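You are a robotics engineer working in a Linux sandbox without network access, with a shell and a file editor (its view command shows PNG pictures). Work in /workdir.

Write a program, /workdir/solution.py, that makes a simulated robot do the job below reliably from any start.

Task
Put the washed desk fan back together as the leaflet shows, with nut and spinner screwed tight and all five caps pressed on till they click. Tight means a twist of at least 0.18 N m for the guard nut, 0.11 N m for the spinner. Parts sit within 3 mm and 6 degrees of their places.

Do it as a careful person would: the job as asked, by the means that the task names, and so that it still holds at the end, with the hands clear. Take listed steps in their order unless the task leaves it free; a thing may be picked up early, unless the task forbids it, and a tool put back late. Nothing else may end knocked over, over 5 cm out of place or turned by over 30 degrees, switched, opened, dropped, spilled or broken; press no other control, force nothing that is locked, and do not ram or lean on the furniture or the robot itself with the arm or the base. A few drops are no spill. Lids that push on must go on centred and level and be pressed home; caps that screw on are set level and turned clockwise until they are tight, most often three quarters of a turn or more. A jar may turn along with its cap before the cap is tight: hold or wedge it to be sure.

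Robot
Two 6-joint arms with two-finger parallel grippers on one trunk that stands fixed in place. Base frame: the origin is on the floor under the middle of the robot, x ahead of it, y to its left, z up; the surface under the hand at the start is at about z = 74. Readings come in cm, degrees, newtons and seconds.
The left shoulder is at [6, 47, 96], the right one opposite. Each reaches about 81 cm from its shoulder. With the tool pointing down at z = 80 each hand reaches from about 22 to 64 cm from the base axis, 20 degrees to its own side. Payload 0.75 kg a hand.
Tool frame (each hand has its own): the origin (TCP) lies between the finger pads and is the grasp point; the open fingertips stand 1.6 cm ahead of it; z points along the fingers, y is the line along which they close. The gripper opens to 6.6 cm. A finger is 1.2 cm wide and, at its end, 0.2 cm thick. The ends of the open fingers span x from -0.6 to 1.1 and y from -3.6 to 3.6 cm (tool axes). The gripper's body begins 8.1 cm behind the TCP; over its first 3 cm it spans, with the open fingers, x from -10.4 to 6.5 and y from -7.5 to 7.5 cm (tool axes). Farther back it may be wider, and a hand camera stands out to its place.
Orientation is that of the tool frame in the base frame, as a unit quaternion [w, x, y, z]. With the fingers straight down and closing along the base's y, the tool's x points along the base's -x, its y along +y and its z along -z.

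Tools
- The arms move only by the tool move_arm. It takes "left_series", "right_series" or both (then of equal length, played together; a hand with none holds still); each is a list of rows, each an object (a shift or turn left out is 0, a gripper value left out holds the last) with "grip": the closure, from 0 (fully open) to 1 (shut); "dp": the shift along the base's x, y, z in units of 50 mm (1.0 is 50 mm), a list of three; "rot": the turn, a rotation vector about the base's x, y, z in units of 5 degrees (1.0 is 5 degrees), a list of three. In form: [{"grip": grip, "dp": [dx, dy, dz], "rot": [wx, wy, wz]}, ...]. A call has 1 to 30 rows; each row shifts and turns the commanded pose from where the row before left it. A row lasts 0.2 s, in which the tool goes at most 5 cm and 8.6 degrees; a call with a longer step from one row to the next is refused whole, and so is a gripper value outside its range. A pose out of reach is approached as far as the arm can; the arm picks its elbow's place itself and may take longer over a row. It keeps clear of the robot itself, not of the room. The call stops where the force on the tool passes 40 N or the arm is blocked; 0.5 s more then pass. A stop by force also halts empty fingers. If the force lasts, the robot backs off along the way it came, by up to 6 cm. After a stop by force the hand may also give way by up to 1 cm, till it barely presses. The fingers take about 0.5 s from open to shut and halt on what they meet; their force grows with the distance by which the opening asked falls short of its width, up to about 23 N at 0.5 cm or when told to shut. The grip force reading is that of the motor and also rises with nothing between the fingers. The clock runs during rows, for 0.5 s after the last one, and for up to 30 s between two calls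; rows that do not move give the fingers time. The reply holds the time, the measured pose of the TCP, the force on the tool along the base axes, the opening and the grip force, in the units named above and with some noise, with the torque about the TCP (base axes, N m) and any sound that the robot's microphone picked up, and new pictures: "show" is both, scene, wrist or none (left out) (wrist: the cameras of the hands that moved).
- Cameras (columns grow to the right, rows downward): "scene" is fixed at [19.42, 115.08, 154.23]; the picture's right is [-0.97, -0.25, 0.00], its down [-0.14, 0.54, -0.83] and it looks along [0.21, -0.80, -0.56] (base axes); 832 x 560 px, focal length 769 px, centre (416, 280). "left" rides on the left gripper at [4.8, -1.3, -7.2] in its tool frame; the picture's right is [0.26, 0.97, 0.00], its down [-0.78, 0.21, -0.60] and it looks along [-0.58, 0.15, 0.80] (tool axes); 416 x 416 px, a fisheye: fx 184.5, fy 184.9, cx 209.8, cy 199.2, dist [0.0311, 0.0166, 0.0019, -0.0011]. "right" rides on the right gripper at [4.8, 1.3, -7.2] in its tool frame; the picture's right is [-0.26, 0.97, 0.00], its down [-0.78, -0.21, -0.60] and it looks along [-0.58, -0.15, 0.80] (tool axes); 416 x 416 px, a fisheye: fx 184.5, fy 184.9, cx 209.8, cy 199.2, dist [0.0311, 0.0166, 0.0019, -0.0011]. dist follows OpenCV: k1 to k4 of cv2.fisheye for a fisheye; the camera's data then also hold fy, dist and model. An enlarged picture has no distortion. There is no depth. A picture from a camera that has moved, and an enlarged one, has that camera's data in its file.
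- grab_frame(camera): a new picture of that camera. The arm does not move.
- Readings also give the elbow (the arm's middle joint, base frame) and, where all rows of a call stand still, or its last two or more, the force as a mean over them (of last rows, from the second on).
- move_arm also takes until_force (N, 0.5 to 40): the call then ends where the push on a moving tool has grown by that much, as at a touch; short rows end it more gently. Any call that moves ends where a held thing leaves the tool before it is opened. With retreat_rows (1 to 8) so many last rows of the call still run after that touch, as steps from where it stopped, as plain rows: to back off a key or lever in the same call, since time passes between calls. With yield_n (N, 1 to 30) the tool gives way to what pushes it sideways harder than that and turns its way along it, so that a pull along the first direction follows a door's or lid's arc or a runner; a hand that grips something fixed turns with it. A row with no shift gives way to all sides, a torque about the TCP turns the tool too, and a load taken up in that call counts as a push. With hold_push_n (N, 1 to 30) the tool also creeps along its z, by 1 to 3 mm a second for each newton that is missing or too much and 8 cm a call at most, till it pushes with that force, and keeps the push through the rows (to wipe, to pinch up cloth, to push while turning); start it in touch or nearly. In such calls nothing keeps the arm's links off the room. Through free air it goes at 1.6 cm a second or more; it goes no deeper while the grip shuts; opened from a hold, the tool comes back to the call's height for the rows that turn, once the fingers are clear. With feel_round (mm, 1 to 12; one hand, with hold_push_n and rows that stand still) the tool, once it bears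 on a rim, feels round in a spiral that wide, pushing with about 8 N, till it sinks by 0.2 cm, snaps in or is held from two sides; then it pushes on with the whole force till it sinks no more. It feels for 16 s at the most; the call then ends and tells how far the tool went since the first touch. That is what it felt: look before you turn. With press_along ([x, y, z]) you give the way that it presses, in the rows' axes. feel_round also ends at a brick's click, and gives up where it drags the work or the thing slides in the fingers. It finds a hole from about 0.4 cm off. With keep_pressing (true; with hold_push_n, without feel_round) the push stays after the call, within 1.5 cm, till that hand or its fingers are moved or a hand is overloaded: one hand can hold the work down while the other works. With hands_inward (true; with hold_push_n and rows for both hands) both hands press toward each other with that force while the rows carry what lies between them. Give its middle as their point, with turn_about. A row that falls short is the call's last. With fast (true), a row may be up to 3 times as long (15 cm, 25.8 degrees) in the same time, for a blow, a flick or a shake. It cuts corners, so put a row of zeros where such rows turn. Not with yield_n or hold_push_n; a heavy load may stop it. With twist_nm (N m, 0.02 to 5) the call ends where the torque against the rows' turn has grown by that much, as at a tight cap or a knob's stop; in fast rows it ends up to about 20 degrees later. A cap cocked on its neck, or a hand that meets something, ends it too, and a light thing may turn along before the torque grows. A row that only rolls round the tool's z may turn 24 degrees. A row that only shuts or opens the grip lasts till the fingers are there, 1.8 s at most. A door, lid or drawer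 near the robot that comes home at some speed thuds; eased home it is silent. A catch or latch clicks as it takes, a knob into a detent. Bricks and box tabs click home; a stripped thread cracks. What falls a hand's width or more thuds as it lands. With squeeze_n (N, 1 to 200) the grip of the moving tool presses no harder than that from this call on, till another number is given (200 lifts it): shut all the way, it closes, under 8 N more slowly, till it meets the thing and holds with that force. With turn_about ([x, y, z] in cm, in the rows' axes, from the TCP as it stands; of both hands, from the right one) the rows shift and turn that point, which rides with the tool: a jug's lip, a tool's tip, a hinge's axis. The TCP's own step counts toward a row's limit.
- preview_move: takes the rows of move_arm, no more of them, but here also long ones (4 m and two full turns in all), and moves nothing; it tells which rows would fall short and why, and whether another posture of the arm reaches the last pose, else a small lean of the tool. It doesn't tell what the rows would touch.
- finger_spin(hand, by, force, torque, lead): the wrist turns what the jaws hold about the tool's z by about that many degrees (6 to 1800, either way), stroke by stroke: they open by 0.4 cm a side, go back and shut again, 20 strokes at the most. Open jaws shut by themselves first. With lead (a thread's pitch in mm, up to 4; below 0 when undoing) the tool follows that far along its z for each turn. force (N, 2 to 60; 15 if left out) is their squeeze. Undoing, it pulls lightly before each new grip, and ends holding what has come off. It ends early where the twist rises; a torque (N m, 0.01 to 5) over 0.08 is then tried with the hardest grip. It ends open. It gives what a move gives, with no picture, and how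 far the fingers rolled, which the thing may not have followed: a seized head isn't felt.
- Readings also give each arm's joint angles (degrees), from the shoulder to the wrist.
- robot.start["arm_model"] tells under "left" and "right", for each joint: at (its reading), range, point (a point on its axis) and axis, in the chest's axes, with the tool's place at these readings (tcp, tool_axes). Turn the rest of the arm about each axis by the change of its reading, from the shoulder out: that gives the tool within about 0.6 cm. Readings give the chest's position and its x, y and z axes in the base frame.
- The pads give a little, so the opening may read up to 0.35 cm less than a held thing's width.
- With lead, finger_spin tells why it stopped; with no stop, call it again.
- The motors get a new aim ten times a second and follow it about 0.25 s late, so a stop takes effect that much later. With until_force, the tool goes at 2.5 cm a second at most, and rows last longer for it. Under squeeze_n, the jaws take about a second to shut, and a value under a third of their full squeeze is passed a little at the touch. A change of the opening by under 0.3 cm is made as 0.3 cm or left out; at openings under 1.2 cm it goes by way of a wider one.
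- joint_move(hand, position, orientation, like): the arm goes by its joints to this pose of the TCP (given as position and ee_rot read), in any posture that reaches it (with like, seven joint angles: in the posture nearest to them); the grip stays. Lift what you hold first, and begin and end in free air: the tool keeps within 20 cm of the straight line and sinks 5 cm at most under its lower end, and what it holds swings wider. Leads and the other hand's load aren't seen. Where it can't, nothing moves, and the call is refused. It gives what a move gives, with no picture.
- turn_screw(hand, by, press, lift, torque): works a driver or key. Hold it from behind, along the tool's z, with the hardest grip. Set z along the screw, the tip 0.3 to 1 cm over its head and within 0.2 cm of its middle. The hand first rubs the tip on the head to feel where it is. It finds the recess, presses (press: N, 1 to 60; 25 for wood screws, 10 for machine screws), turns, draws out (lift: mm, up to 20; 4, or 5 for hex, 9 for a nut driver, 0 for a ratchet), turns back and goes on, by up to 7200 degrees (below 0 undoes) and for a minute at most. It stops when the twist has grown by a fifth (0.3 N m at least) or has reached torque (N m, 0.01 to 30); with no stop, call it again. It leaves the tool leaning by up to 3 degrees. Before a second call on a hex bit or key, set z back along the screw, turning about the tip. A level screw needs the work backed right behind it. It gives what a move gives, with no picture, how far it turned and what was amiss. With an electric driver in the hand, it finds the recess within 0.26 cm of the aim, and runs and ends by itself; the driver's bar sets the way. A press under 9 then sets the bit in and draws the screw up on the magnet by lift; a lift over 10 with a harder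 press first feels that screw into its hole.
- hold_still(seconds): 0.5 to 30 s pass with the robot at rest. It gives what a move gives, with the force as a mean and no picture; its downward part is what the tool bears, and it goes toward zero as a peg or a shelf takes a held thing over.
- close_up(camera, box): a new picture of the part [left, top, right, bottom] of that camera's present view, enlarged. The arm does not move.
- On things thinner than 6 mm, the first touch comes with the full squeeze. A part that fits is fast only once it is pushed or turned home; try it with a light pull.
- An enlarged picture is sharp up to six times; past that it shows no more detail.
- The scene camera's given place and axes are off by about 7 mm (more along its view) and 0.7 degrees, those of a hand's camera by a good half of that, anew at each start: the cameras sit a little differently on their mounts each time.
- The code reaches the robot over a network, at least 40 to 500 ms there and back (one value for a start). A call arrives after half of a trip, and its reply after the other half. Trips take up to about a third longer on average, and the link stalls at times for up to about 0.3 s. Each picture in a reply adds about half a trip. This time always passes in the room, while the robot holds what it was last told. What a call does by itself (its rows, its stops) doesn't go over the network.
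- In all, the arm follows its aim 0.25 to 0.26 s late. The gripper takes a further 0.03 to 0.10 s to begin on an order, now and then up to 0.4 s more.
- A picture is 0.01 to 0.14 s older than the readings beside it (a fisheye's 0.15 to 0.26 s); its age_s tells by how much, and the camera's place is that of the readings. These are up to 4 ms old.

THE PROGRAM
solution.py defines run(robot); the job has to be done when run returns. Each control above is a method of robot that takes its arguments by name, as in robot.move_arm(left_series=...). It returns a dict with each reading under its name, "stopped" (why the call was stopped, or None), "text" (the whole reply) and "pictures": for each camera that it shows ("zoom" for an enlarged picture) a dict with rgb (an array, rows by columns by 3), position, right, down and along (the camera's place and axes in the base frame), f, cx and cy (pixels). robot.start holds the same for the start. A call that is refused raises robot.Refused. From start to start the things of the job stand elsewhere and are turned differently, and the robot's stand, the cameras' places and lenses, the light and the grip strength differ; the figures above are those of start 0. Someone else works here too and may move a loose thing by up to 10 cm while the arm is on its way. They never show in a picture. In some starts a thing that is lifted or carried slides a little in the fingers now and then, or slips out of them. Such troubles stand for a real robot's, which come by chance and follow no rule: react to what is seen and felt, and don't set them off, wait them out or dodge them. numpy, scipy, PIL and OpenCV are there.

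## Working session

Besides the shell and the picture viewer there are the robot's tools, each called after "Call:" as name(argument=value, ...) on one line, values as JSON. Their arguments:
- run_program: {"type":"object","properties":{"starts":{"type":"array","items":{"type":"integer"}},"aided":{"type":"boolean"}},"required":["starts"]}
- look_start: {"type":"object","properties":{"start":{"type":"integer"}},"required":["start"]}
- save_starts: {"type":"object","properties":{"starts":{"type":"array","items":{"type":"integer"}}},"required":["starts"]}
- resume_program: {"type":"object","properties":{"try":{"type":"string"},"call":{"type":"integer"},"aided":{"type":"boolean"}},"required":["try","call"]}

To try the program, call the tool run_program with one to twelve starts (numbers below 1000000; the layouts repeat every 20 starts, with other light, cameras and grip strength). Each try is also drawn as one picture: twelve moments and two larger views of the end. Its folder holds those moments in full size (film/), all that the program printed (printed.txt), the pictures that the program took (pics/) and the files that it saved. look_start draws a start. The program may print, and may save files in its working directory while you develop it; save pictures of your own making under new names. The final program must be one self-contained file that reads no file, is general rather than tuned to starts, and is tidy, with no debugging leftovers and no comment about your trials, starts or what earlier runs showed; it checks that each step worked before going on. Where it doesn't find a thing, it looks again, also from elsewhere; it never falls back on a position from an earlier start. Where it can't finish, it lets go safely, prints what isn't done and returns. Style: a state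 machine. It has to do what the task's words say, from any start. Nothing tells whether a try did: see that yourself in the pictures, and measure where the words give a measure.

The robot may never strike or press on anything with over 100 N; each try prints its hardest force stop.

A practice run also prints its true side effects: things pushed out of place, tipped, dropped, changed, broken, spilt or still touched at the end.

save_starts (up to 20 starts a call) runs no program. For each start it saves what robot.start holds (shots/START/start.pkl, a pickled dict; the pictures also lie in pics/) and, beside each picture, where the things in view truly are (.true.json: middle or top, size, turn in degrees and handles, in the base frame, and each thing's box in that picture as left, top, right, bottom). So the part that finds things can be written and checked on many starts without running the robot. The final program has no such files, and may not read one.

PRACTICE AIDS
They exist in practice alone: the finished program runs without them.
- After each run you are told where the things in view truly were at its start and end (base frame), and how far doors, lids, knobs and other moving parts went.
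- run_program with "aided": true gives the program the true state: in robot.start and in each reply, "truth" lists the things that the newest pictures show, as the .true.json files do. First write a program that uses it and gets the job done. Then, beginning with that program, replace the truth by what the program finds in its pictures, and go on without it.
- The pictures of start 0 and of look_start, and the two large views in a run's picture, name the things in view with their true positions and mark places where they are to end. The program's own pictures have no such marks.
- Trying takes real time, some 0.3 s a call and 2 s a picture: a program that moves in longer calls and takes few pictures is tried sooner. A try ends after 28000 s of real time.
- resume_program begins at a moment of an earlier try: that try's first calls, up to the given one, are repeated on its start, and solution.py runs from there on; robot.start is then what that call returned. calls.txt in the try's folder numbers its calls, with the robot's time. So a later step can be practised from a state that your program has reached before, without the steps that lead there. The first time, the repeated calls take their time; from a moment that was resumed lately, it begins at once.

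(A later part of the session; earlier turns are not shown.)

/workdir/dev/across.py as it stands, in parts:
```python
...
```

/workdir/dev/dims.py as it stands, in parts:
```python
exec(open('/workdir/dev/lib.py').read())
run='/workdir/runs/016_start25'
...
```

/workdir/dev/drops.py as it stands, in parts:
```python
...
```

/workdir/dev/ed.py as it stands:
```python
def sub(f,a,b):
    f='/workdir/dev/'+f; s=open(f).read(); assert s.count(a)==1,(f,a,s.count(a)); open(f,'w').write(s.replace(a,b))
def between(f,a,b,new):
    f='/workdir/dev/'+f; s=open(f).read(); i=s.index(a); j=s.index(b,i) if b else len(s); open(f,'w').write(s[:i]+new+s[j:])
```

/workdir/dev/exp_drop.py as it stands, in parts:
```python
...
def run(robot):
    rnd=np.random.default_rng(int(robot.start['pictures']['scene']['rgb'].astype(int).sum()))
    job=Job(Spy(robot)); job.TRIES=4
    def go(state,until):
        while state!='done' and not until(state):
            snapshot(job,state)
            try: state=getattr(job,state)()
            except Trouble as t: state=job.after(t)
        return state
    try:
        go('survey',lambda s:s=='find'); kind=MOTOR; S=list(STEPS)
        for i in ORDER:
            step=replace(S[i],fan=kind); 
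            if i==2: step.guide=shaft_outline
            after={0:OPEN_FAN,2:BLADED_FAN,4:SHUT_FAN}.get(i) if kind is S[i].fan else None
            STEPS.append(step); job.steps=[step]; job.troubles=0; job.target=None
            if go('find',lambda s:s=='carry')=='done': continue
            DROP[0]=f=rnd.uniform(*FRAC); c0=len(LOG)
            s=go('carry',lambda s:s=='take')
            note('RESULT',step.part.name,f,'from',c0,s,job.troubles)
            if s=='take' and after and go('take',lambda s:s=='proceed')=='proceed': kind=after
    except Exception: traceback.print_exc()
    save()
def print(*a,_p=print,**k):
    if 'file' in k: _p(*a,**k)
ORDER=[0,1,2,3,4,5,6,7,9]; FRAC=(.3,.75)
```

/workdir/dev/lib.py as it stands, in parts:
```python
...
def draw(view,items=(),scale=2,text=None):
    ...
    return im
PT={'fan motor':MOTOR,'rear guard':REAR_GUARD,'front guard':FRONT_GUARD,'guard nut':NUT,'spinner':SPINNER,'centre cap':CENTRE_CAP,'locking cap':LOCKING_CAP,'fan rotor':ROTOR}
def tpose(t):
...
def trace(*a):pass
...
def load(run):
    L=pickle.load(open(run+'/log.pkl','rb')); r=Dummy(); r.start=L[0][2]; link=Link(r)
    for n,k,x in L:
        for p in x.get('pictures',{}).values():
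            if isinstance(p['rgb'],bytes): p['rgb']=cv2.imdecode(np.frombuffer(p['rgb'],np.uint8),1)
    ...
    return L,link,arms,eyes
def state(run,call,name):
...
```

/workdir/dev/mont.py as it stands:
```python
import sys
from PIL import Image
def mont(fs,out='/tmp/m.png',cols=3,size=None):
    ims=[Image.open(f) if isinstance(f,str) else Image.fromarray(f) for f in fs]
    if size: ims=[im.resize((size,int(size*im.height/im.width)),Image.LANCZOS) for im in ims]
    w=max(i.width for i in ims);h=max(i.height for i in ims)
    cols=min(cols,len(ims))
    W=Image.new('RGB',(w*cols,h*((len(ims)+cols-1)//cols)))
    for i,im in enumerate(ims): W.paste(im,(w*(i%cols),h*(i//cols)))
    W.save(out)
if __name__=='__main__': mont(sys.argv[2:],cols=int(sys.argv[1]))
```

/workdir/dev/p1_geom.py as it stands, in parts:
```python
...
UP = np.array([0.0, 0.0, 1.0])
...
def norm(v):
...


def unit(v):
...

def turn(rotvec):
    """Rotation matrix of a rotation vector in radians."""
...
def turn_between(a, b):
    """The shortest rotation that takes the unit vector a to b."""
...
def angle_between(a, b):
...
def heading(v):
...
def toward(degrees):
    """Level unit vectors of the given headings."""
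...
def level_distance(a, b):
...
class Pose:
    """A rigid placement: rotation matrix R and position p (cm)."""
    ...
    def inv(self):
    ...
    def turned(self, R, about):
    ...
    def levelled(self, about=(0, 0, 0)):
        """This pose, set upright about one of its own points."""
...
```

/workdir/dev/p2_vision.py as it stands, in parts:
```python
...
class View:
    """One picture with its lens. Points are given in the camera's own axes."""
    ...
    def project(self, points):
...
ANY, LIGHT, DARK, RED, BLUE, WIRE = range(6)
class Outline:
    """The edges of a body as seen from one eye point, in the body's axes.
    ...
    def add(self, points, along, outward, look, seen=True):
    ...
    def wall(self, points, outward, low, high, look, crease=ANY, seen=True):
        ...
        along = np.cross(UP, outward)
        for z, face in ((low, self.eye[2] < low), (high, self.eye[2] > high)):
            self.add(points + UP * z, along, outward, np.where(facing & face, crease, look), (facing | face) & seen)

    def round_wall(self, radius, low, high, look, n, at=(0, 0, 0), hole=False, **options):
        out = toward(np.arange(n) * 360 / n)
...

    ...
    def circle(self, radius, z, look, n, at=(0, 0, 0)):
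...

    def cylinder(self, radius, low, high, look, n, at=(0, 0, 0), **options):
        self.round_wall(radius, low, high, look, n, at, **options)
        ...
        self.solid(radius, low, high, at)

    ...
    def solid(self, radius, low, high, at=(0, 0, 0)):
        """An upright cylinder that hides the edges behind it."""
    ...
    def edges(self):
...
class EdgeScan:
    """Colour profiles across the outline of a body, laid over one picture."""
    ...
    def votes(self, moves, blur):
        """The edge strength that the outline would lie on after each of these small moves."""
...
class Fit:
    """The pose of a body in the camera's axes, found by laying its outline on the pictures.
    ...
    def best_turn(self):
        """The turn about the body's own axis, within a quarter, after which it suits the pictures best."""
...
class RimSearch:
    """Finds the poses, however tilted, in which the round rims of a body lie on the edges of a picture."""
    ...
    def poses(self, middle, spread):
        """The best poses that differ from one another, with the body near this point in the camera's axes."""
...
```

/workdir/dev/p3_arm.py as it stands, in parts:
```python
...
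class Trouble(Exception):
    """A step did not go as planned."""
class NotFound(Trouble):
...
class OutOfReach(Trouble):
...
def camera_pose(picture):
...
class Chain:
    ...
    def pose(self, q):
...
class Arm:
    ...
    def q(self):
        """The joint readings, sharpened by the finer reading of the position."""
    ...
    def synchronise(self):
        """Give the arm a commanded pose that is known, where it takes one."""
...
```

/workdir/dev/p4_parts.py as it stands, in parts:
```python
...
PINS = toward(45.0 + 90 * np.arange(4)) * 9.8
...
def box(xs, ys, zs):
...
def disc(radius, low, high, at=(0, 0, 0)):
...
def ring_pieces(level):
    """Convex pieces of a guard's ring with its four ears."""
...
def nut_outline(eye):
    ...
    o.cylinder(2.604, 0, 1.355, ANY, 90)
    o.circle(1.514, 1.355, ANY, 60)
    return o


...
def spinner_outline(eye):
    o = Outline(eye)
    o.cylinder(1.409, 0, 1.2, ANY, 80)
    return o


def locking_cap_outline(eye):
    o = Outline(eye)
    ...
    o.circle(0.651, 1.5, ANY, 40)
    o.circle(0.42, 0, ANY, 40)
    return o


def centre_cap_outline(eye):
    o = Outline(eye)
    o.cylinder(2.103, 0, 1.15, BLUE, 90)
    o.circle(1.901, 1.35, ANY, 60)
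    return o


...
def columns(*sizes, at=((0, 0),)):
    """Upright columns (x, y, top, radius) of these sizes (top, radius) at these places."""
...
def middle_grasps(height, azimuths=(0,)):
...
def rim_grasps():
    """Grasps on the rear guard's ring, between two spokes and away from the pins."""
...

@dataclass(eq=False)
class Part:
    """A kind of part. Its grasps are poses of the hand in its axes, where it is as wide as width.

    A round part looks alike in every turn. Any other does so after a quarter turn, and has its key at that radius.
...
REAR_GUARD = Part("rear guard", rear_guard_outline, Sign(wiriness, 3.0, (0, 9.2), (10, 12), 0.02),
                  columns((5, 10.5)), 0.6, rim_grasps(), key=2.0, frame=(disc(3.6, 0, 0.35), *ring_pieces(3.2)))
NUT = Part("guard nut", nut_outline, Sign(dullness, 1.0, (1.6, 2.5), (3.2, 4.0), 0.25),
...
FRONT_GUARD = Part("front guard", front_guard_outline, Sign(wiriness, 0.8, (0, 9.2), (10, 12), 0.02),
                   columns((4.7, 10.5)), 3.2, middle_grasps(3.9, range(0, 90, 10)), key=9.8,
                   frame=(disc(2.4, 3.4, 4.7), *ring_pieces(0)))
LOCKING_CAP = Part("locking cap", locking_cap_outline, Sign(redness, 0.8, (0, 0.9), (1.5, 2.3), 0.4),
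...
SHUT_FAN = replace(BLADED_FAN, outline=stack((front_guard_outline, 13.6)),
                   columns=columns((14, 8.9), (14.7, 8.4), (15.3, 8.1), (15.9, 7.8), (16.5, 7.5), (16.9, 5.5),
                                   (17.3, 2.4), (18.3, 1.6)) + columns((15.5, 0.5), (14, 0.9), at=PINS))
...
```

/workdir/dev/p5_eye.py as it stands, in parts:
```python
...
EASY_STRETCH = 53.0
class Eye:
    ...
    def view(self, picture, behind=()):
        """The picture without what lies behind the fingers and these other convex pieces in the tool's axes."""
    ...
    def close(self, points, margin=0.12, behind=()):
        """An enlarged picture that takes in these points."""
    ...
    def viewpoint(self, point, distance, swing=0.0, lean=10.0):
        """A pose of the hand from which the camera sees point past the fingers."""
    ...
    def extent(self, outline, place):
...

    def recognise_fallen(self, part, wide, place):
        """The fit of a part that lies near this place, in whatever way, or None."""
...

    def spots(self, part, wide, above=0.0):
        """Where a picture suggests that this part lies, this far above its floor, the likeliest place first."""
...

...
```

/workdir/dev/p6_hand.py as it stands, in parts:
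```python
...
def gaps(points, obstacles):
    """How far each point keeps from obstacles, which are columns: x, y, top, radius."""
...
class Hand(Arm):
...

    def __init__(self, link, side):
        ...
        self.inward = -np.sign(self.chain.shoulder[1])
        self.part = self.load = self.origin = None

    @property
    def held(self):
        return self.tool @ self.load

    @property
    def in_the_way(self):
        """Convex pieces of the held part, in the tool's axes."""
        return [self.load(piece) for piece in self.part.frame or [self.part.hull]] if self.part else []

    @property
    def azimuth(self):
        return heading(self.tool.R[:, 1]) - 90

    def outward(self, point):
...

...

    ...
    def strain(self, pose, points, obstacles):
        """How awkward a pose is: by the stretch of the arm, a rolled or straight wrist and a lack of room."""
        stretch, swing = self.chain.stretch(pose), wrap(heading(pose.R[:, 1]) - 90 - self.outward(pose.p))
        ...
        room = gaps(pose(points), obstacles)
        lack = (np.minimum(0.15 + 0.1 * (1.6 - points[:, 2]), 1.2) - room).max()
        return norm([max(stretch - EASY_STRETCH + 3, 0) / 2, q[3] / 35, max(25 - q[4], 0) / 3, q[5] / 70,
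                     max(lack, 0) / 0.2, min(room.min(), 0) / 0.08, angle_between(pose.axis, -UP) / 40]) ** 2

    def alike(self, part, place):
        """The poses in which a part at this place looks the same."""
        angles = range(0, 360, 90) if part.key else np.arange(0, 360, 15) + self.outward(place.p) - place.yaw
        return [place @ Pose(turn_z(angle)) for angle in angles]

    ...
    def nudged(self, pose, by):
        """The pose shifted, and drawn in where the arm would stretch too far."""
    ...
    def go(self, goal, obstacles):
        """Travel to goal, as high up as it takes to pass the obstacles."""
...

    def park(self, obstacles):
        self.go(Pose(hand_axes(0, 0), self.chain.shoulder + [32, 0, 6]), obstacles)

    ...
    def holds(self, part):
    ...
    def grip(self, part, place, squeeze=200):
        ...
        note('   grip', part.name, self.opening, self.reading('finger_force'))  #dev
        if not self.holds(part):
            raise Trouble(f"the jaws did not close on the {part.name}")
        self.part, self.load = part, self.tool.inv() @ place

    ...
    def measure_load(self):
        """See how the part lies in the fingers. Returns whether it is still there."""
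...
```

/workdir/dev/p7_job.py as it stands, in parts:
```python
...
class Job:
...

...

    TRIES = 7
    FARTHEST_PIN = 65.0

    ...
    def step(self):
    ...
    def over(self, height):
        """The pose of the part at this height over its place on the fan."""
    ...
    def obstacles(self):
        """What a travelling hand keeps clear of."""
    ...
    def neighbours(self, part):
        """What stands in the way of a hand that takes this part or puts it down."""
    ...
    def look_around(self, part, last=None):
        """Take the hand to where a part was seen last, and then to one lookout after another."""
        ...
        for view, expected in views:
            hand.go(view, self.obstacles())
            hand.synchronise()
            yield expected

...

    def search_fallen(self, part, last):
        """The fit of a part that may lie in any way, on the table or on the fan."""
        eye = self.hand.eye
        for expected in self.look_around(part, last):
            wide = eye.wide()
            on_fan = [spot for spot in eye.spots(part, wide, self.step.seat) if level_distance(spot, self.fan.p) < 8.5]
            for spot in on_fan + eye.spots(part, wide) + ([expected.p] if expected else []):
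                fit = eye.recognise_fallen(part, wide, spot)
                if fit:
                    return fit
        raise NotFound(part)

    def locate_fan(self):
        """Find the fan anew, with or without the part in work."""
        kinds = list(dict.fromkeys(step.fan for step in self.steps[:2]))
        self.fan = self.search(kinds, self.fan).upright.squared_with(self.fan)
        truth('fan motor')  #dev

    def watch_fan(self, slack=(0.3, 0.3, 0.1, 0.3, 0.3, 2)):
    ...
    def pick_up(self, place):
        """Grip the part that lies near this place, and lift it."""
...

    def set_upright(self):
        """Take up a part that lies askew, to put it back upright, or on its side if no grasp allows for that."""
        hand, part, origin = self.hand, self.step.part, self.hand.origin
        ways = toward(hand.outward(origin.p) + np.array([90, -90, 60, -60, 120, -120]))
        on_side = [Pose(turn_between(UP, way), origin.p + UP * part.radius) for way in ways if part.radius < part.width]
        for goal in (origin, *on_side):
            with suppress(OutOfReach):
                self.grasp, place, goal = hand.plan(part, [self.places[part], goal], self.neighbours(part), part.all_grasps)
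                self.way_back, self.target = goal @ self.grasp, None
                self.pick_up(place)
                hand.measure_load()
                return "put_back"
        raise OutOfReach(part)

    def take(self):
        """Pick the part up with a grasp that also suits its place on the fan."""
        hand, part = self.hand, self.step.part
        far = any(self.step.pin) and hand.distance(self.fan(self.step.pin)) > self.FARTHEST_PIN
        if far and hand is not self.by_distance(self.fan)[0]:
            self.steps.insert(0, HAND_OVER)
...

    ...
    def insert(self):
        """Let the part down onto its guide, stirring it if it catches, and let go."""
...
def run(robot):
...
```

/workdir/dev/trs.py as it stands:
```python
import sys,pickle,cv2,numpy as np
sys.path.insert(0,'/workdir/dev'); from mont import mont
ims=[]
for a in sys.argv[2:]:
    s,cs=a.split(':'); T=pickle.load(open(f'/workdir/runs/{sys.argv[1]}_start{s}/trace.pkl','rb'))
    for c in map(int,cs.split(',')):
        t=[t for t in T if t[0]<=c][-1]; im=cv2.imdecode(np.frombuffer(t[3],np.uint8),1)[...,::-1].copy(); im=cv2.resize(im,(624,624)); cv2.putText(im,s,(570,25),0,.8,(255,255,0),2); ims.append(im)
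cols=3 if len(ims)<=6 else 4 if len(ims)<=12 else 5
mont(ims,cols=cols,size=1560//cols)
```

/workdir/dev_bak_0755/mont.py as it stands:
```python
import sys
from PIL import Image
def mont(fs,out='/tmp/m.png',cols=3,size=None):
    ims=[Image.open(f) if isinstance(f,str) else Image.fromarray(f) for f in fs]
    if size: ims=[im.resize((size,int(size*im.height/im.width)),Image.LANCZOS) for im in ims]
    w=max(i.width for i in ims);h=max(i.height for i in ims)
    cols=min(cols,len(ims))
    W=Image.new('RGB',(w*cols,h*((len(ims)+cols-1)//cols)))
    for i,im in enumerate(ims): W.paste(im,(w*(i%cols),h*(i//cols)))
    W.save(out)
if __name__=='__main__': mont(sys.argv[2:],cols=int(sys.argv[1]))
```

```bash
cd /workdir && cat > /tmp/a.py <<'E'
exec(open('/workdir/dev/lib.py').read())
ims=[]
def crops(run,name,cond,n,half,rng=(0,9999)):
    L,link,arms,eyes=load(run); out=[]
    for c,(_,k,r) in enumerate(L):
        if not rng[0]<=c<=rng[1]: continue
        for cam,p in r.get('pictures',{}).items():
            if cam=='scene': continue
            for t in r.get('truth',[]):
                if t['name']==name and cond(t):
                    v=View(p); q=camera_pose(p).inv()(np.array(t['centre'])); u=v.project(q); s=v.focal[0]/norm(q)*half
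                    if (u>s*.6).all() and (u<416-s*.6).all(): out.append((s,c,u,v))
    out.sort(key=lambda x:-x[0]); last=[]
    for s,c,u,v in out:
        if any(abs(c-l)<4 for l in last): continue
        last.append(c); im=cv2.resize(cv2.getRectSubPix(v.rgb.astype(np.uint8),(int(2*s),int(2*s)),tuple(map(float,u))),(300,300),interpolation=cv2.INTER_CUBIC)
        cv2.putText(im,f'{run[-7:]} {c}',(3,15),0,.5,(255,255,0),1); ims.append(im)
        if len(last)==n: break
crops('runs/028_start1','spinner',lambda t:t['tilt']>30,3,3.5)
crops('runs/028_start8','spinner',lambda t:t['tilt']>30,4,3.5)
crops('runs/024_start60','spinner',lambda t:True,3,3,(446,470))
crops('runs/028_start8','guard nut',lambda t:t['tilt']>130,3,4)
crops('runs/028_start8','guard nut',lambda t:t['tilt']<30,2,4)
mont(ims,cols=5)
E
python3 /tmp/a.py
```

```text
(no output)
```

View /tmp/m.png

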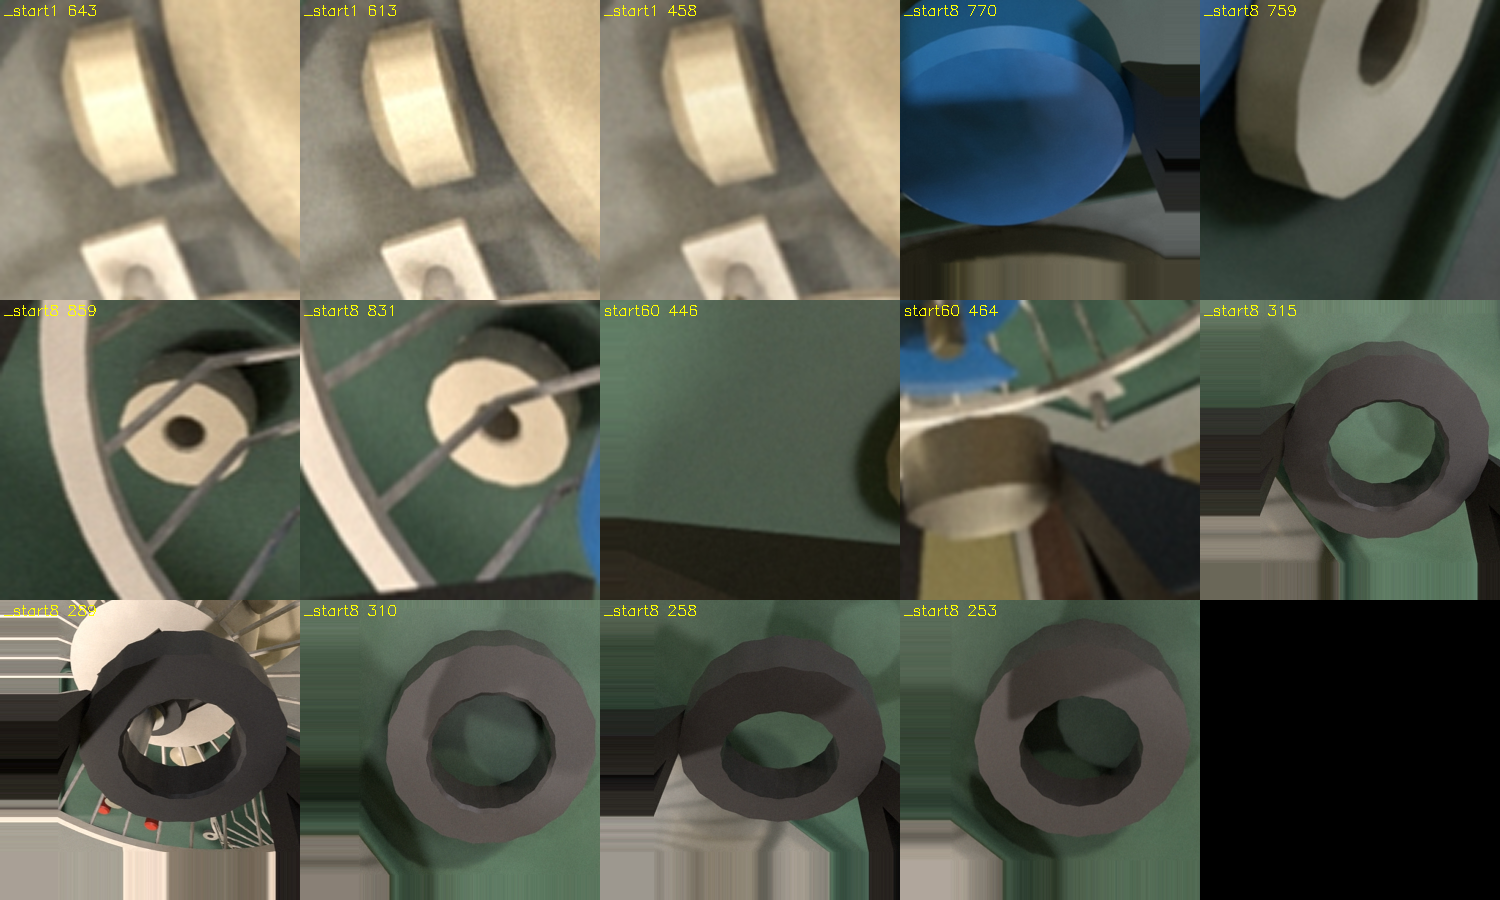

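```bash
cd /workdir/dev && cat > /tmp/e.py <<'E'
import sys; sys.path.insert(0,'/workdir/dev')
from ed import *
between('p2_vision.py','        for z, face in ((low','    def round_wall','''        below, above = self.eye[2] < low, self.eye[2] > high
        self.add(points + UP * low, along, outward, np.where(facing & below, crease, look), (facing | below) & seen)
        self.add(points + UP * high, along, outward, np.where(facing, crease, look), (facing | above) & seen)

''')
sub('p2_vision.py','''    def cylinder(self''','''    def dome(self, radius, low, high, look, n):
        """The skyline of the top of a ball."""
        centre = UP * (high - radius)
        to_eye, nearness = unit(self.eye - centre), min(radius / norm(self.eye - centre), 1)
        ring = toward(np.arange(n) * 360 / n) @ turn_between(UP, to_eye).T
        out = ring * np.sqrt(1 - nearness ** 2) + to_eye * nearness
        self.add(centre + radius * out, np.cross(ring, to_eye), out, look, centre[2] + radius * out[:, 2] > low)

    def cylinder(self''')
sub('p4_parts.py','''    o.circle(1.514, 1.355, ANY, 60)
''','''    o.circle(1.514, 1.355, ANY, 60)
    o.circle(1.62, 0, ANY, 60)
''')
sub('p4_parts.py','''    o.cylinder(1.409, 0, 1.2, ANY, 80)
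''','''    o.cylinder(1.409, 0, 1.2, ANY, 80)
    o.dome(2.68, 1.2, 1.6, ANY, 160)
    o.solid(1.0, 1.1, 1.42)
    o.circle(0.43, 0, ANY, 40)
''')
sub('p4_parts.py','''    o.circle(1.901, 1.35, ANY, 60)
''','''    o.circle(1.901, 1.35, ANY, 60)
    o.circle(1.75, 0, ANY, 60)
''')
sub('p6_hand.py','''        angles = range(0, 360, 90) if part.key else np.arange(0, 360, 15) + self.outward(place.p) - place.yaw
''','''        level_jaws = heading(place.R.T @ (UP + 0.01 * toward(self.outward(place.p))))
        angles = range(0, 360, 90) if part.key else level_jaws + np.arange(0, 360, 15)
''')
E
python3 /tmp/e.py; cd /workdir; cat > /tmp/a.py <<'E'
exec(open('/workdir/dev/lib.py').read())
ims=[]
def get(run,c,name):
    L,link,arms,eyes=load(run); t=[t for t in pickle.load(open(run+'/trace.pkl','rb')) if t[0]<=c and t[1]==name][-1]
    for _,_,x in L[:t[0]+1]: link.readings.update(x)
    arms[t[2]].mount=Pose(t[9],t[10])
    return eyes[t[2]].view(L[t[0]][2]['pictures']['zoom']),Pose(t[4],t[5]),Pose(t[7],t[8])
def prof(v,pose,z,rs):
    out=[]
    for r in rs:
        o=Outline(pose.inv().p); o.circle(r,z,ANY,60); s=EdgeScan(v,o.edges(),pose,3); out.append(s.votes(np.zeros((1,6)),.8)[0]/max(len(s.look),1))
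    print(' '.join(f'{r:.2f}:{x:.2f}' for r,x in zip(rs,out)))
for c in(289,306,310,315,332):
    v,p,w=get('runs/028_start8',c,'nut'); p=p@Pose().turned(np.diag([1,-1,-1]),UP*.6775)
    f=Fit([v],nut_outline,p,[.05,.05,.1,3,3,0]); g=Fit([v],nut_outline,f.pose@Pose().turned(np.diag([1,-1,-1]),UP*.6775),[.05,.05,.1,3,3,0]); print(c,f.share,g.share); prof(v,f.pose,0,np.arange(1.48,1.75,.02))
ims.append(draw(v,[(nut_outline,f.pose)],1))
for c in(683,690,697):
    v,p,w=get('runs/028_start1',c,'centre_cap'); f=Fit([v],centre_cap_outline,p,[.05,.05,.1,3,3,0]); print(c,f.share); prof(v,f.pose,0,np.arange(1.56,1.85,.02)); ims.append(draw(v,[(centre_cap_outline,f.pose)],1))
for c in(660,667):
    v,p,w=get('runs/028_start13',c,'locking_cap'); f=Fit([v],locking_cap_outline,p,[.05,.05,.1,3,3,0]); print(c,f.share); prof(v,f.pose,0,np.arange(.3,.5,.02))
for c in(688,696):
    v,p,w=get('runs/028_start13',c,'locking_cap'); f=Fit([v],locking_cap_outline,p,[.05,.05,.1,3,3,0]); print(c,f.share);ims.append(draw(v,[(locking_cap_outline,f.pose)],1))
for c in(452,458,470):
    v,p,w=get('runs/024_start60',c,'spinner'); f=Fit([v],spinner_outline,p,[.05,.05,.1,2,2,0]); print(c,f.share,f.pose.p-p.p); ims.append(draw(v,[(spinner_outline,f.pose)],1))
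mont(ims,cols=5,size=320)
E
python3 /tmp/a.py; grep -E "fit spinner" runs/024_start60/notes.txt | head -12 | cut -c1-40 | tr '\n' ' '
```

```text
289 0.6953162550926208 0.5789942145347595
1.48:0.19 1.50:0.15 1.52:0.11 1.54:0.12 1.56:0.16 1.58:0.19 1.60:0.34 1.62:0.47 1.64:0.30 1.66:0.06 1.68:0.01 1.70:0.00 1.72:0.00 1.74:0.00
306 0.7371275424957275 0.8041433691978455
1.48:0.40 1.50:0.39 1.52:0.37 1.54:0.32 1.56:0.36 1.58:0.53 1.60:0.67 1.62:0.60 1.64:0.39 1.66:0.20 1.68:0.07 1.70:0.02 1.72:0.01 1.74:0.01
310 0.6823058724403381 0.5787459015846252
1.48:0.28 1.50:0.19 1.52:0.15 1.54:0.15 1.56:0.11 1.58:0.09 1.60:0.30 1.62:0.46 1.64:0.23 1.66:0.03 1.68:0.01 1.70:0.00 1.72:0.01 1.74:0.02
315 0.6907364130020142 0.6157739162445068
1.48:0.16 1.50:0.09 1.52:0.10 1.54:0.21 1.56:0.18 1.58:0.11 1.60:0.29 1.62:0.41 1.64:0.20 1.66:0.03 1.68:0.01 1.70:0.01 1.72:0.01 1.74:0.02
332 0.8823491930961609 0.83110511302948
1.48:0.45 1.50:0.44 1.52:0.33 1.54:0.24 1.56:0.25 1.58:0.44 1.60:0.66 1.62:0.67 1.64:0.42 1.66:0.18 1.68:0.05 1.70:0.01 1.72:0.00 1.74:0.00
683 0.9151042699813843
1.56:0.13 1.58:0.16 1.60:0.25 1.62:0.39 1.64:0.50 1.66:0.49 1.68:0.34 1.70:0.21 1.72:0.19 1.74:0.39 1.76:0.67 1.78:0.72 1.80:0.40 1.82:0.13 1.84:0.03
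690 0.9266570210456848
1.56:0.09 1.58:0.07 1.60:0.07 1.62:0.06 1.64:0.07 1.66:0.06 1.68:0.05 1.70:0.04 1.72:0.10 1.74:0.21 1.76:0.49 1.78:0.66 1.80:0.33 1.82:0.09 1.84:0.05
697 0.9227110147476196
1.56:0.05 1.58:0.05 1.60:0.10 1.62:0.08 1.64:0.07 1.66:0.09 1.68:0.14 1.70:0.21 1.72:0.31 1.74:0.47 1.76:0.63 1.78:0.58 1.80:0.43 1.82:0.30 1.84:0.18
660 0.9258293509483337
0.30:0.32 0.32:0.36 0.34:0.30 0.36:0.22 0.38:0.20 0.40:0.29 0.42:0.52 0.44:0.63 0.46:0.28 0.48:0.07
667 0.9483671188354492
0.30:0.06 0.32:0.07 0.34:0.08 0.36:0.08 0.38:0.13 0.40:0.28 0.42:0.46 0.44:0.52 0.46:0.33 0.48:0.13
688 0.6344000101089478
696 0.8225009441375732
452 0.872765064239502 [-0.  0. -0.]
458 0.8682327270507812 [ 0.01  0.03 -0.05]
470 0.8691512942314148 [-0. -0. -0.]
[446]      fit spinner 0.95 262 [41.04 - [446]      fit spinner 0.95 134 [41.05 - [452]      fit spinner 0.91 132 [41.02 - [458]      fit spinner 0.84 92 [40.94 -9 [463]      fit spinner 0.86 91 [47.67  6 [469]      fit spinner 0.89 91 [47.89  5 [476]      fit spinner 0.82 91 [47.88  5 [479]      fit spinner 0.84 93 [47.78  5 [492]      fit spinner 0.95 131 [47.75   [500]      fit spinner 0.89 131 [47.73   [507]      fit spinner 0.88 131 [47.76   [514]      fit spinner 0.92 131 [47.75   
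```

View /tmp/m.png

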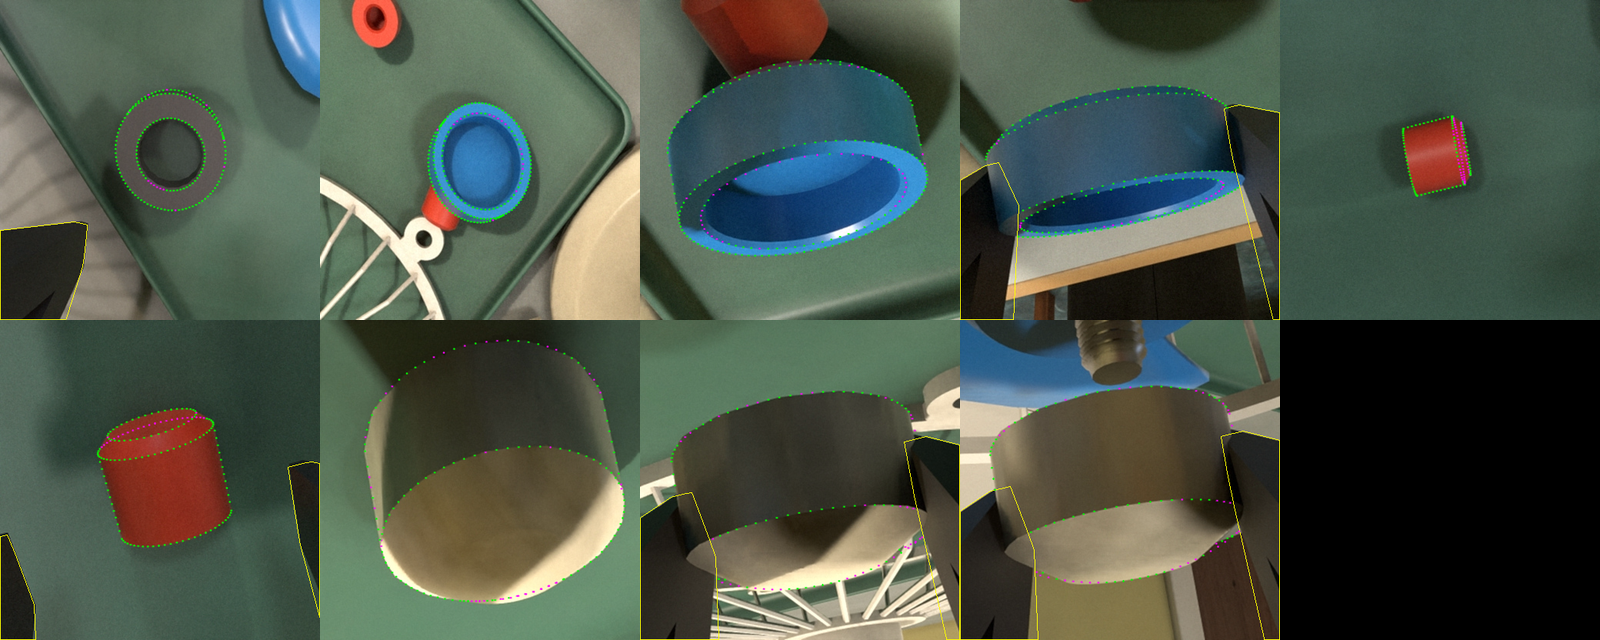

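```bash
cd /workdir/dev && cat > /tmp/e.py <<'E'
import sys; sys.path.insert(0,'/workdir/dev')
from ed import *
sub('p4_parts.py','    o.circle(1.62, 0, ANY, 60)\n','    o.circle(1.514, 0.02, ANY, 60)\n    o.circle(1.615, 0, ANY, 60)\n')
sub('p4_parts.py','    o.circle(1.75, 0, ANY, 60)\n','    o.solid(1.901, 1.1, 1.365)\n    o.circle(1.77, 0, ANY, 60)\n')
sub('p4_parts.py','    o.circle(0.42, 0, ANY, 40)\n','    o.solid(0.651, 1.2, 1.515)\n    o.circle(0.435, 0, ANY, 40)\n')
between('p4_parts.py','    @property\n    def all_grasps','    @property\n    def height','''    @property
    def small(self):
        """Whether the jaws span all of it, so that it can be turned over."""
        return self.radius < self.width

    @property
    def all_grasps(self):
        """Its upright grasps, swung about the pads as far as its shape allows."""
        most, pads = 180 if self.small else 48, np.array([0.33, 0, 1.3])
        swings = [Pose().turned(turn(np.radians([0, lean, 0])), pads) for lean in range(-most, most, 6)]
        return [grasp @ swing for grasp in self.grasps if angle_between(grasp.axis, -UP) < 7 for swing in swings]

''')
sub('p4_parts.py','''                  columns((5, 10.5)), 0.6, rim_grasps(), key=2.0, frame=(disc(3.6, 0, 0.35), *ring_pieces(3.2)))''','''                  columns((3.6, 8.9)) + columns((5, 0.9), at=PINS), 0.6, rim_grasps(), key=2.0,
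                  frame=(disc(3.6, 0, 0.35), *ring_pieces(3.2)))''')
sub('p4_parts.py','''                   columns((4.7, 10.5)), 3.2, middle_grasps(3.9, range(0, 90, 10)), key=9.8,
''','''                   columns((0.4, 8.9), (1.1, 8.4), (1.7, 8.1), (2.3, 7.8), (2.9, 7.5), (3.3, 5.5), (3.7, 2.4), (4.7, 1.6))
                   + columns((0.4, 0.9), at=PINS), 3.2, middle_grasps(3.9, range(0, 90, 10)), key=9.8,
''')
between('p4_parts.py','                   columns=columns((14, 8.9)','\n\n@dataclass(eq=False)\nclass Step','''                   columns=[*np.add(FRONT_GUARD.columns, [0, 0, 13.6, 0]), *columns((15.5, 0.5), at=PINS)])
''')
between('p5_eye.py','    def recognise_fallen','    def spots(self','''    def either_way_up(self, part, views, guesses, slack):
        """The fit from one of these guesses, or from one turned over, that explains the most edges, or None."""
        flip = Pose().turned(np.diag([1, -1, -1]), UP * part.height / 2)
        guesses = [*guesses, *(guess @ flip for guess in guesses)]
        fits = [self.fit(views, part.outline, guess, slack) for guess in guesses if part.small or guess.tilt <= 90]
        fit = max(fits, key=lambda one: (one.share - 0.4) * one.count)
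        fit = self.fit(views, part.outline, fit.place, slack, (0, fit.best_turn()) if part.key else (0,))
        return fit if fit.share > (0.57 if part.key else 0.64) and fit.count > 40 else None

    def recognise_fallen(self, part, place):
        """The fit of a part that lies near this place, in whatever way, or None."""
        middle, camera, size = place + UP * part.height / 2, self.arm.camera, max(part.width, part.radius)
        view = self.close(middle + box(*[(-size / 2, size / 2)] * 3), 0.4)
        search = RimSearch(view, part.outline)
        guesses = [camera @ pose for pose in search.poses(camera.inv()(middle), 0.3 * search.size)]
        return self.either_way_up(part, [view], guesses, [*[0.05 * search.size] * 3, 4, 4, 6 if part.key else 0])

    def confirm(self, part, place):
        """The fit of a fallen part that was seen at this pose from elsewhere, or None."""
        middle = UP * part.height / 2
        fit = self.either_way_up(part, [self.close(self.extent(part.outline, place), 0.2)], [place],
                                 [0.3, 0.3, 0.3, 6, 6, 3 if part.key else 0])
        alike = fit and norm(fit.place(middle) - place(middle)) < 1.2 and abs(fit.place.axis @ place.axis) > 0.9
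        return fit if alike else None

''')
between('p7_job.py','    def search_fallen','    def locate_fan','''    def search_fallen(self, part, last):
        """The fit of a part that may lie in any way, on the table or on the fan. Two views have to agree on it."""
        hand, eye = self.hand, self.hand.eye
        for expected in self.look_around(part, last):
            wide = eye.wide()
            on_fan = [spot for spot in eye.spots(part, wide, self.step.seat) if level_distance(spot, self.fan.p) < 8.5]
            spots = eye.spots(part, wide) + on_fan + ([expected.levelled(UP * part.height / 2).p] if expected else [])
            fits = filter(None, (eye.recognise_fallen(part, spot) for spot in spots))
            for fit in sorted(fits, key=lambda one: -one.share * one.count)[:4]:
                for swing, lean in ((40, 25), (-40, 15)):
                    hand.look_from(eye.viewpoint(fit.place(UP * part.height / 2), 22, swing, lean), self.obstacles())
                    sure = eye.confirm(part, fit.place)
                    note('confirm', fit.share, fit.place.p, fit.place.tilt, bool(sure))  #dev
                    if sure:
                        return sure
        raise NotFound(part)

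''')
sub('p7_job.py','''            hand.go(view, self.obstacles())
            hand.synchronise()
            yield''','''            hand.look_from(view, self.obstacles())
            yield''')
sub('p6_hand.py','''    def park(self''','''    def look_from(self, pose, obstacles):
        """Travel to this pose, or as far above it as it takes to be clear of the obstacles."""
        points = self.points(self.opening)
        while gaps(pose(points), obstacles).min() < 1.5:
            pose = self.nudged(pose, UP)
        self.go(pose, obstacles)
        self.synchronise()

    def park(self''')
between('p7_job.py','    def set_upright','    def take(self','''    def set_upright(self):
        """Take up a part that lies askew, to put it back upright, or else on its side as a step toward that."""
        hand, part, origin = self.hand, self.step.part, self.hand.origin
        self.troubles += 1
        if self.troubles > self.TRIES:
            raise Trouble(f"the {part.name} does not stay upright")
        plan = partial(hand.plan, part, obstacles=self.neighbours(part), grasps=part.all_grasps)
        ways = toward(hand.outward(origin.p) + np.array([90, -90, 70, -70, 110, -110])) if part.small else []
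        for goal in (origin, *(Pose(turn_between(UP, way), origin.p + UP * part.radius) for way in ways)):
            with suppress(OutOfReach):
                plan([goal, origin])
                self.grasp, place, goal = plan([self.places[part], goal])
                self.way_back, self.target = goal @ self.grasp, None
                self.pick_up(place)
                hand.measure_load()
                return "put_back"
        raise OutOfReach(part)

''')
sub('p7_job.py','TRIES = 7','TRIES = 10')
sub('p6_hand.py','''        return norm([max(stretch - EASY_STRETCH + 3, 0) / 2, q[3] / 35, max(25 - q[4], 0) / 3, q[5] / 70,
                     max(lack, 0) / 0.2, min(room.min(), 0) / 0.08, angle_between(pose.axis, -UP) / 40]) ** 2
''','''        failed = sum(norm(pose.p - other.p) < 2 and abs(pose.R[:, 1] @ other.R[:, 1]) > 0.85 for other in self.missed)
        excesses = [(stretch - EASY_STRETCH + 3) / 2, (25 - q[4]) / 3, (abs(q[5]) - 160) / 2, lack / 0.2, -room.min() / 0.08]
        return norm([*np.maximum(excesses, 0), q[3] / 35, q[5] / 70, angle_between(pose.axis, -UP) / 40]) ** 2 + 4 * failed
''')
sub('p6_hand.py','''"""How awkward a pose is: by the stretch of the arm, a rolled or straight wrist and a lack of room."""''','''"""How awkward a pose is: by a stretched arm, a rolled or straight wrist, lack of room and grips missed there."""''')
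sub('p6_hand.py','''        self.part = self.load = self.origin = None
''','''        self.part = self.load = self.origin = None
        self.missed = []
''')
sub('p6_hand.py','''        if not self.holds(part):
            raise Trouble(f"the jaws''','''        if not self.holds(part):
            self.missed.append(self.tool)
            raise Trouble(f"the jaws''')
sub('exp_drop.py','job.TRIES=4','job.TRIES=6')
E
python3 /tmp/e.py; cd /workdir; cat > /tmp/a.py <<'E'
exec(open('/workdir/dev/lib.py').read())
note=lambda *a: a[0].strip()=='plan' and print('  ',round(a[3]),a[5],a[7],np.array(a[8]).tolist(),a[10])
for run,c in (('13',660),('13',688),('1',683),('1',714),('4',525),('4',625),('8',276),('8',166),('1',244)):
    job=state('runs/028_start'+run,c,'set_upright'); 
    for h in job.hands: h.missed=[]
    job.pick_up=lambda p:None; job.hand.measure_load=lambda:None
    print(run,c,job.step.part.name); t=time.time()
    try: job.set_upright()
    except Trouble as e: print(e)
E
sed -i 's/return None if k==.ROBOT. else eval(k)/return None if k=="ROBOT" else eval(k) if k[0]!="S" or "[" not in k or int(k[6:-1])<10 else STEPS[[0,1,2,3,4,5,6,7,9][int(k[6:-1])-10]]/' dev/lib.py; python3 /tmp/a.py
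```

```text
13 660 locking cap
   0 [0. 0.] [48.45 48.45] [[-0.0, 54.0, -0.0], [-0.0, 54.0, -0.0]] [1.17 1.17]
   174 [7.33  inf] [52.07 65.14] [[-45.0, 83.0, 121.0], [180.0, 105.0, 180.0]] [  0.57 -15.48]
   48 [57.26 26.96] [50.7  51.11] [[-42.0, 72.0, 128.0], [47.0, 75.0, 48.0]] [-0.17  0.24]
   48 [3.27 6.94] [50.9  50.89] [[42.0, 72.0, 52.0], [47.0, 75.0, -131.0]] [0.78 0.91]
   102 [2.67 2.39] [46.49 48.39] [[40.0, 57.0, 60.0], [-15.0, 55.0, 102.0]] [0.88 0.92]
13 688 locking cap
   0 [0. 0.] [48.45 48.45] [[-0.0, 54.0, -0.0], [-0.0, 54.0, -0.0]] [1.17 1.17]
   48 [23.65 26.96] [49.85 51.11] [[-39.0, 68.0, 126.0], [47.0, 75.0, 48.0]] [0.25 0.24]
1 683 centre cap
   30 [3.38 3.38] [47.39 47.39] [[34.0, 60.0, 56.0], [34.0, 60.0, 56.0]] [0.52 0.52]
   174 [1183.22     inf] [40.71 63.84] [[-56.0, 32.0, 62.0], [180.0, 105.0, 180.0]] [ -2.35 -15.88]
   60 [43.38 36.5 ] [35.85 36.95] [[-98.0, 43.0, 30.0], [100.0, 54.0, -156.0]] [-0.04  0.18]
   54 [ 3.19 13.83] [44.02 36.99] [[50.0, 54.0, 32.0], [96.0, 47.0, -149.0]] [1.22 0.5 ]
   114 [36.08 11.71] [45.22 34.01] [[60.0, 59.0, -156.0], [-110.0, 36.0, 37.0]] [-0.31  0.3 ]
   60 [180.03  36.5 ] [40.18 36.95] [[-87.0, 62.0, 44.0], [100.0, 54.0, -156.0]] [-0.74  0.18]
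   60 [ 1.98 36.5 ] [47.44 36.95] [[37.0, 62.0, 29.0], [100.0, 54.0, -156.0]] [0.83 0.18]
   54 [15.01 13.83] [32.31 36.99] [[-125.0, 42.0, 40.0], [96.0, 47.0, -149.0]] [0.21 0.5 ]
   132 [ 5.88 15.46] [38.87 49.  ] [[77.0, 32.0, 19.0], [43.0, 73.0, -154.0]] [0.19 0.39]
1 714 centre cap
   30 [3.5 3.5] [44.55 44.55] [[40.0, 51.0, 63.0], [40.0, 51.0, 63.0]] [0.26 0.26]
   54 [ 2.25 13.83] [48.02 36.99] [[34.0, 65.0, 56.0], [96.0, 47.0, -149.0]] [0.98 0.5 ]
4 525 spinner
   24 [1.61 1.61] [50.67 50.67] [[24.0, 67.0, 53.0], [24.0, 67.0, 53.0]] [0.5 0.5]
   24 [7.94 1.61] [53.42 50.67] [[14.0, 59.0, 115.0], [24.0, 67.0, 53.0]] [0.13 0.5 ]
4 625 front guard
   18 [0.22 0.22] [50.1 50.1] [[-2.0, 41.0, 6.0], [-2.0, 41.0, 6.0]] [4.09 4.09]
   24 [2.81 0.38] [49.61 47.98] [[41.0, 68.0, 54.0], [-4.0, 31.0, 8.0]] [3.9  4.05]
8 276 guard nut
   0 [0. 0.] [42.16 42.16] [[0.0, 44.0, -0.0], [0.0, 44.0, -0.0]] [0.63 0.63]
   6 [2.46 0.02] [51.49 39.93] [[24.0, 59.0, -60.0], [0.0, 35.0, -0.0]] [0.33 0.59]
8 166 rear guard
   0 [0. 0.] [49.47 49.47] [[0.0, 57.0, 2.0], [0.0, 57.0, 2.0]] [3.05 3.05]
   0 [0.14 0.  ] [49.66 49.47] [[10.0, 54.0, -4.0], [0.0, 57.0, 2.0]] [2.18 3.05]
1 244 rotor
   0 [0. 0.] [34.48 34.48] [[-0.0, 38.0, -0.0], [-0.0, 38.0, -0.0]] [2.59 2.59]
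   12 [0.34 0.09] [49.21 38.86] [[12.0, 62.0, -27.0], [-0.0, 54.0, -0.0]] [2.83 2.5 ]
```

```bash
cd /workdir/dev && python3 - <<'E'
from ed import *
sub('p6_hand.py','(1.6 - points[:, 2]), 1.2) - room','(1.6 - points[:, 2]), 1.5) - room')
sub('exp_drop.py','ORDER=[0,1,2,3,4,5,6,7,9]; FRAC=(.3,.75)','ORDER=[0,1,2,3,4,5,9]; FRAC=(.3,.9)')
sub('lib.py','[0,1,2,3,4,5,6,7,9]','[0,1,2,3,4,5,9]')
E
EXP=exp_drop.py ./mk.py
```

```text
built 97206
```

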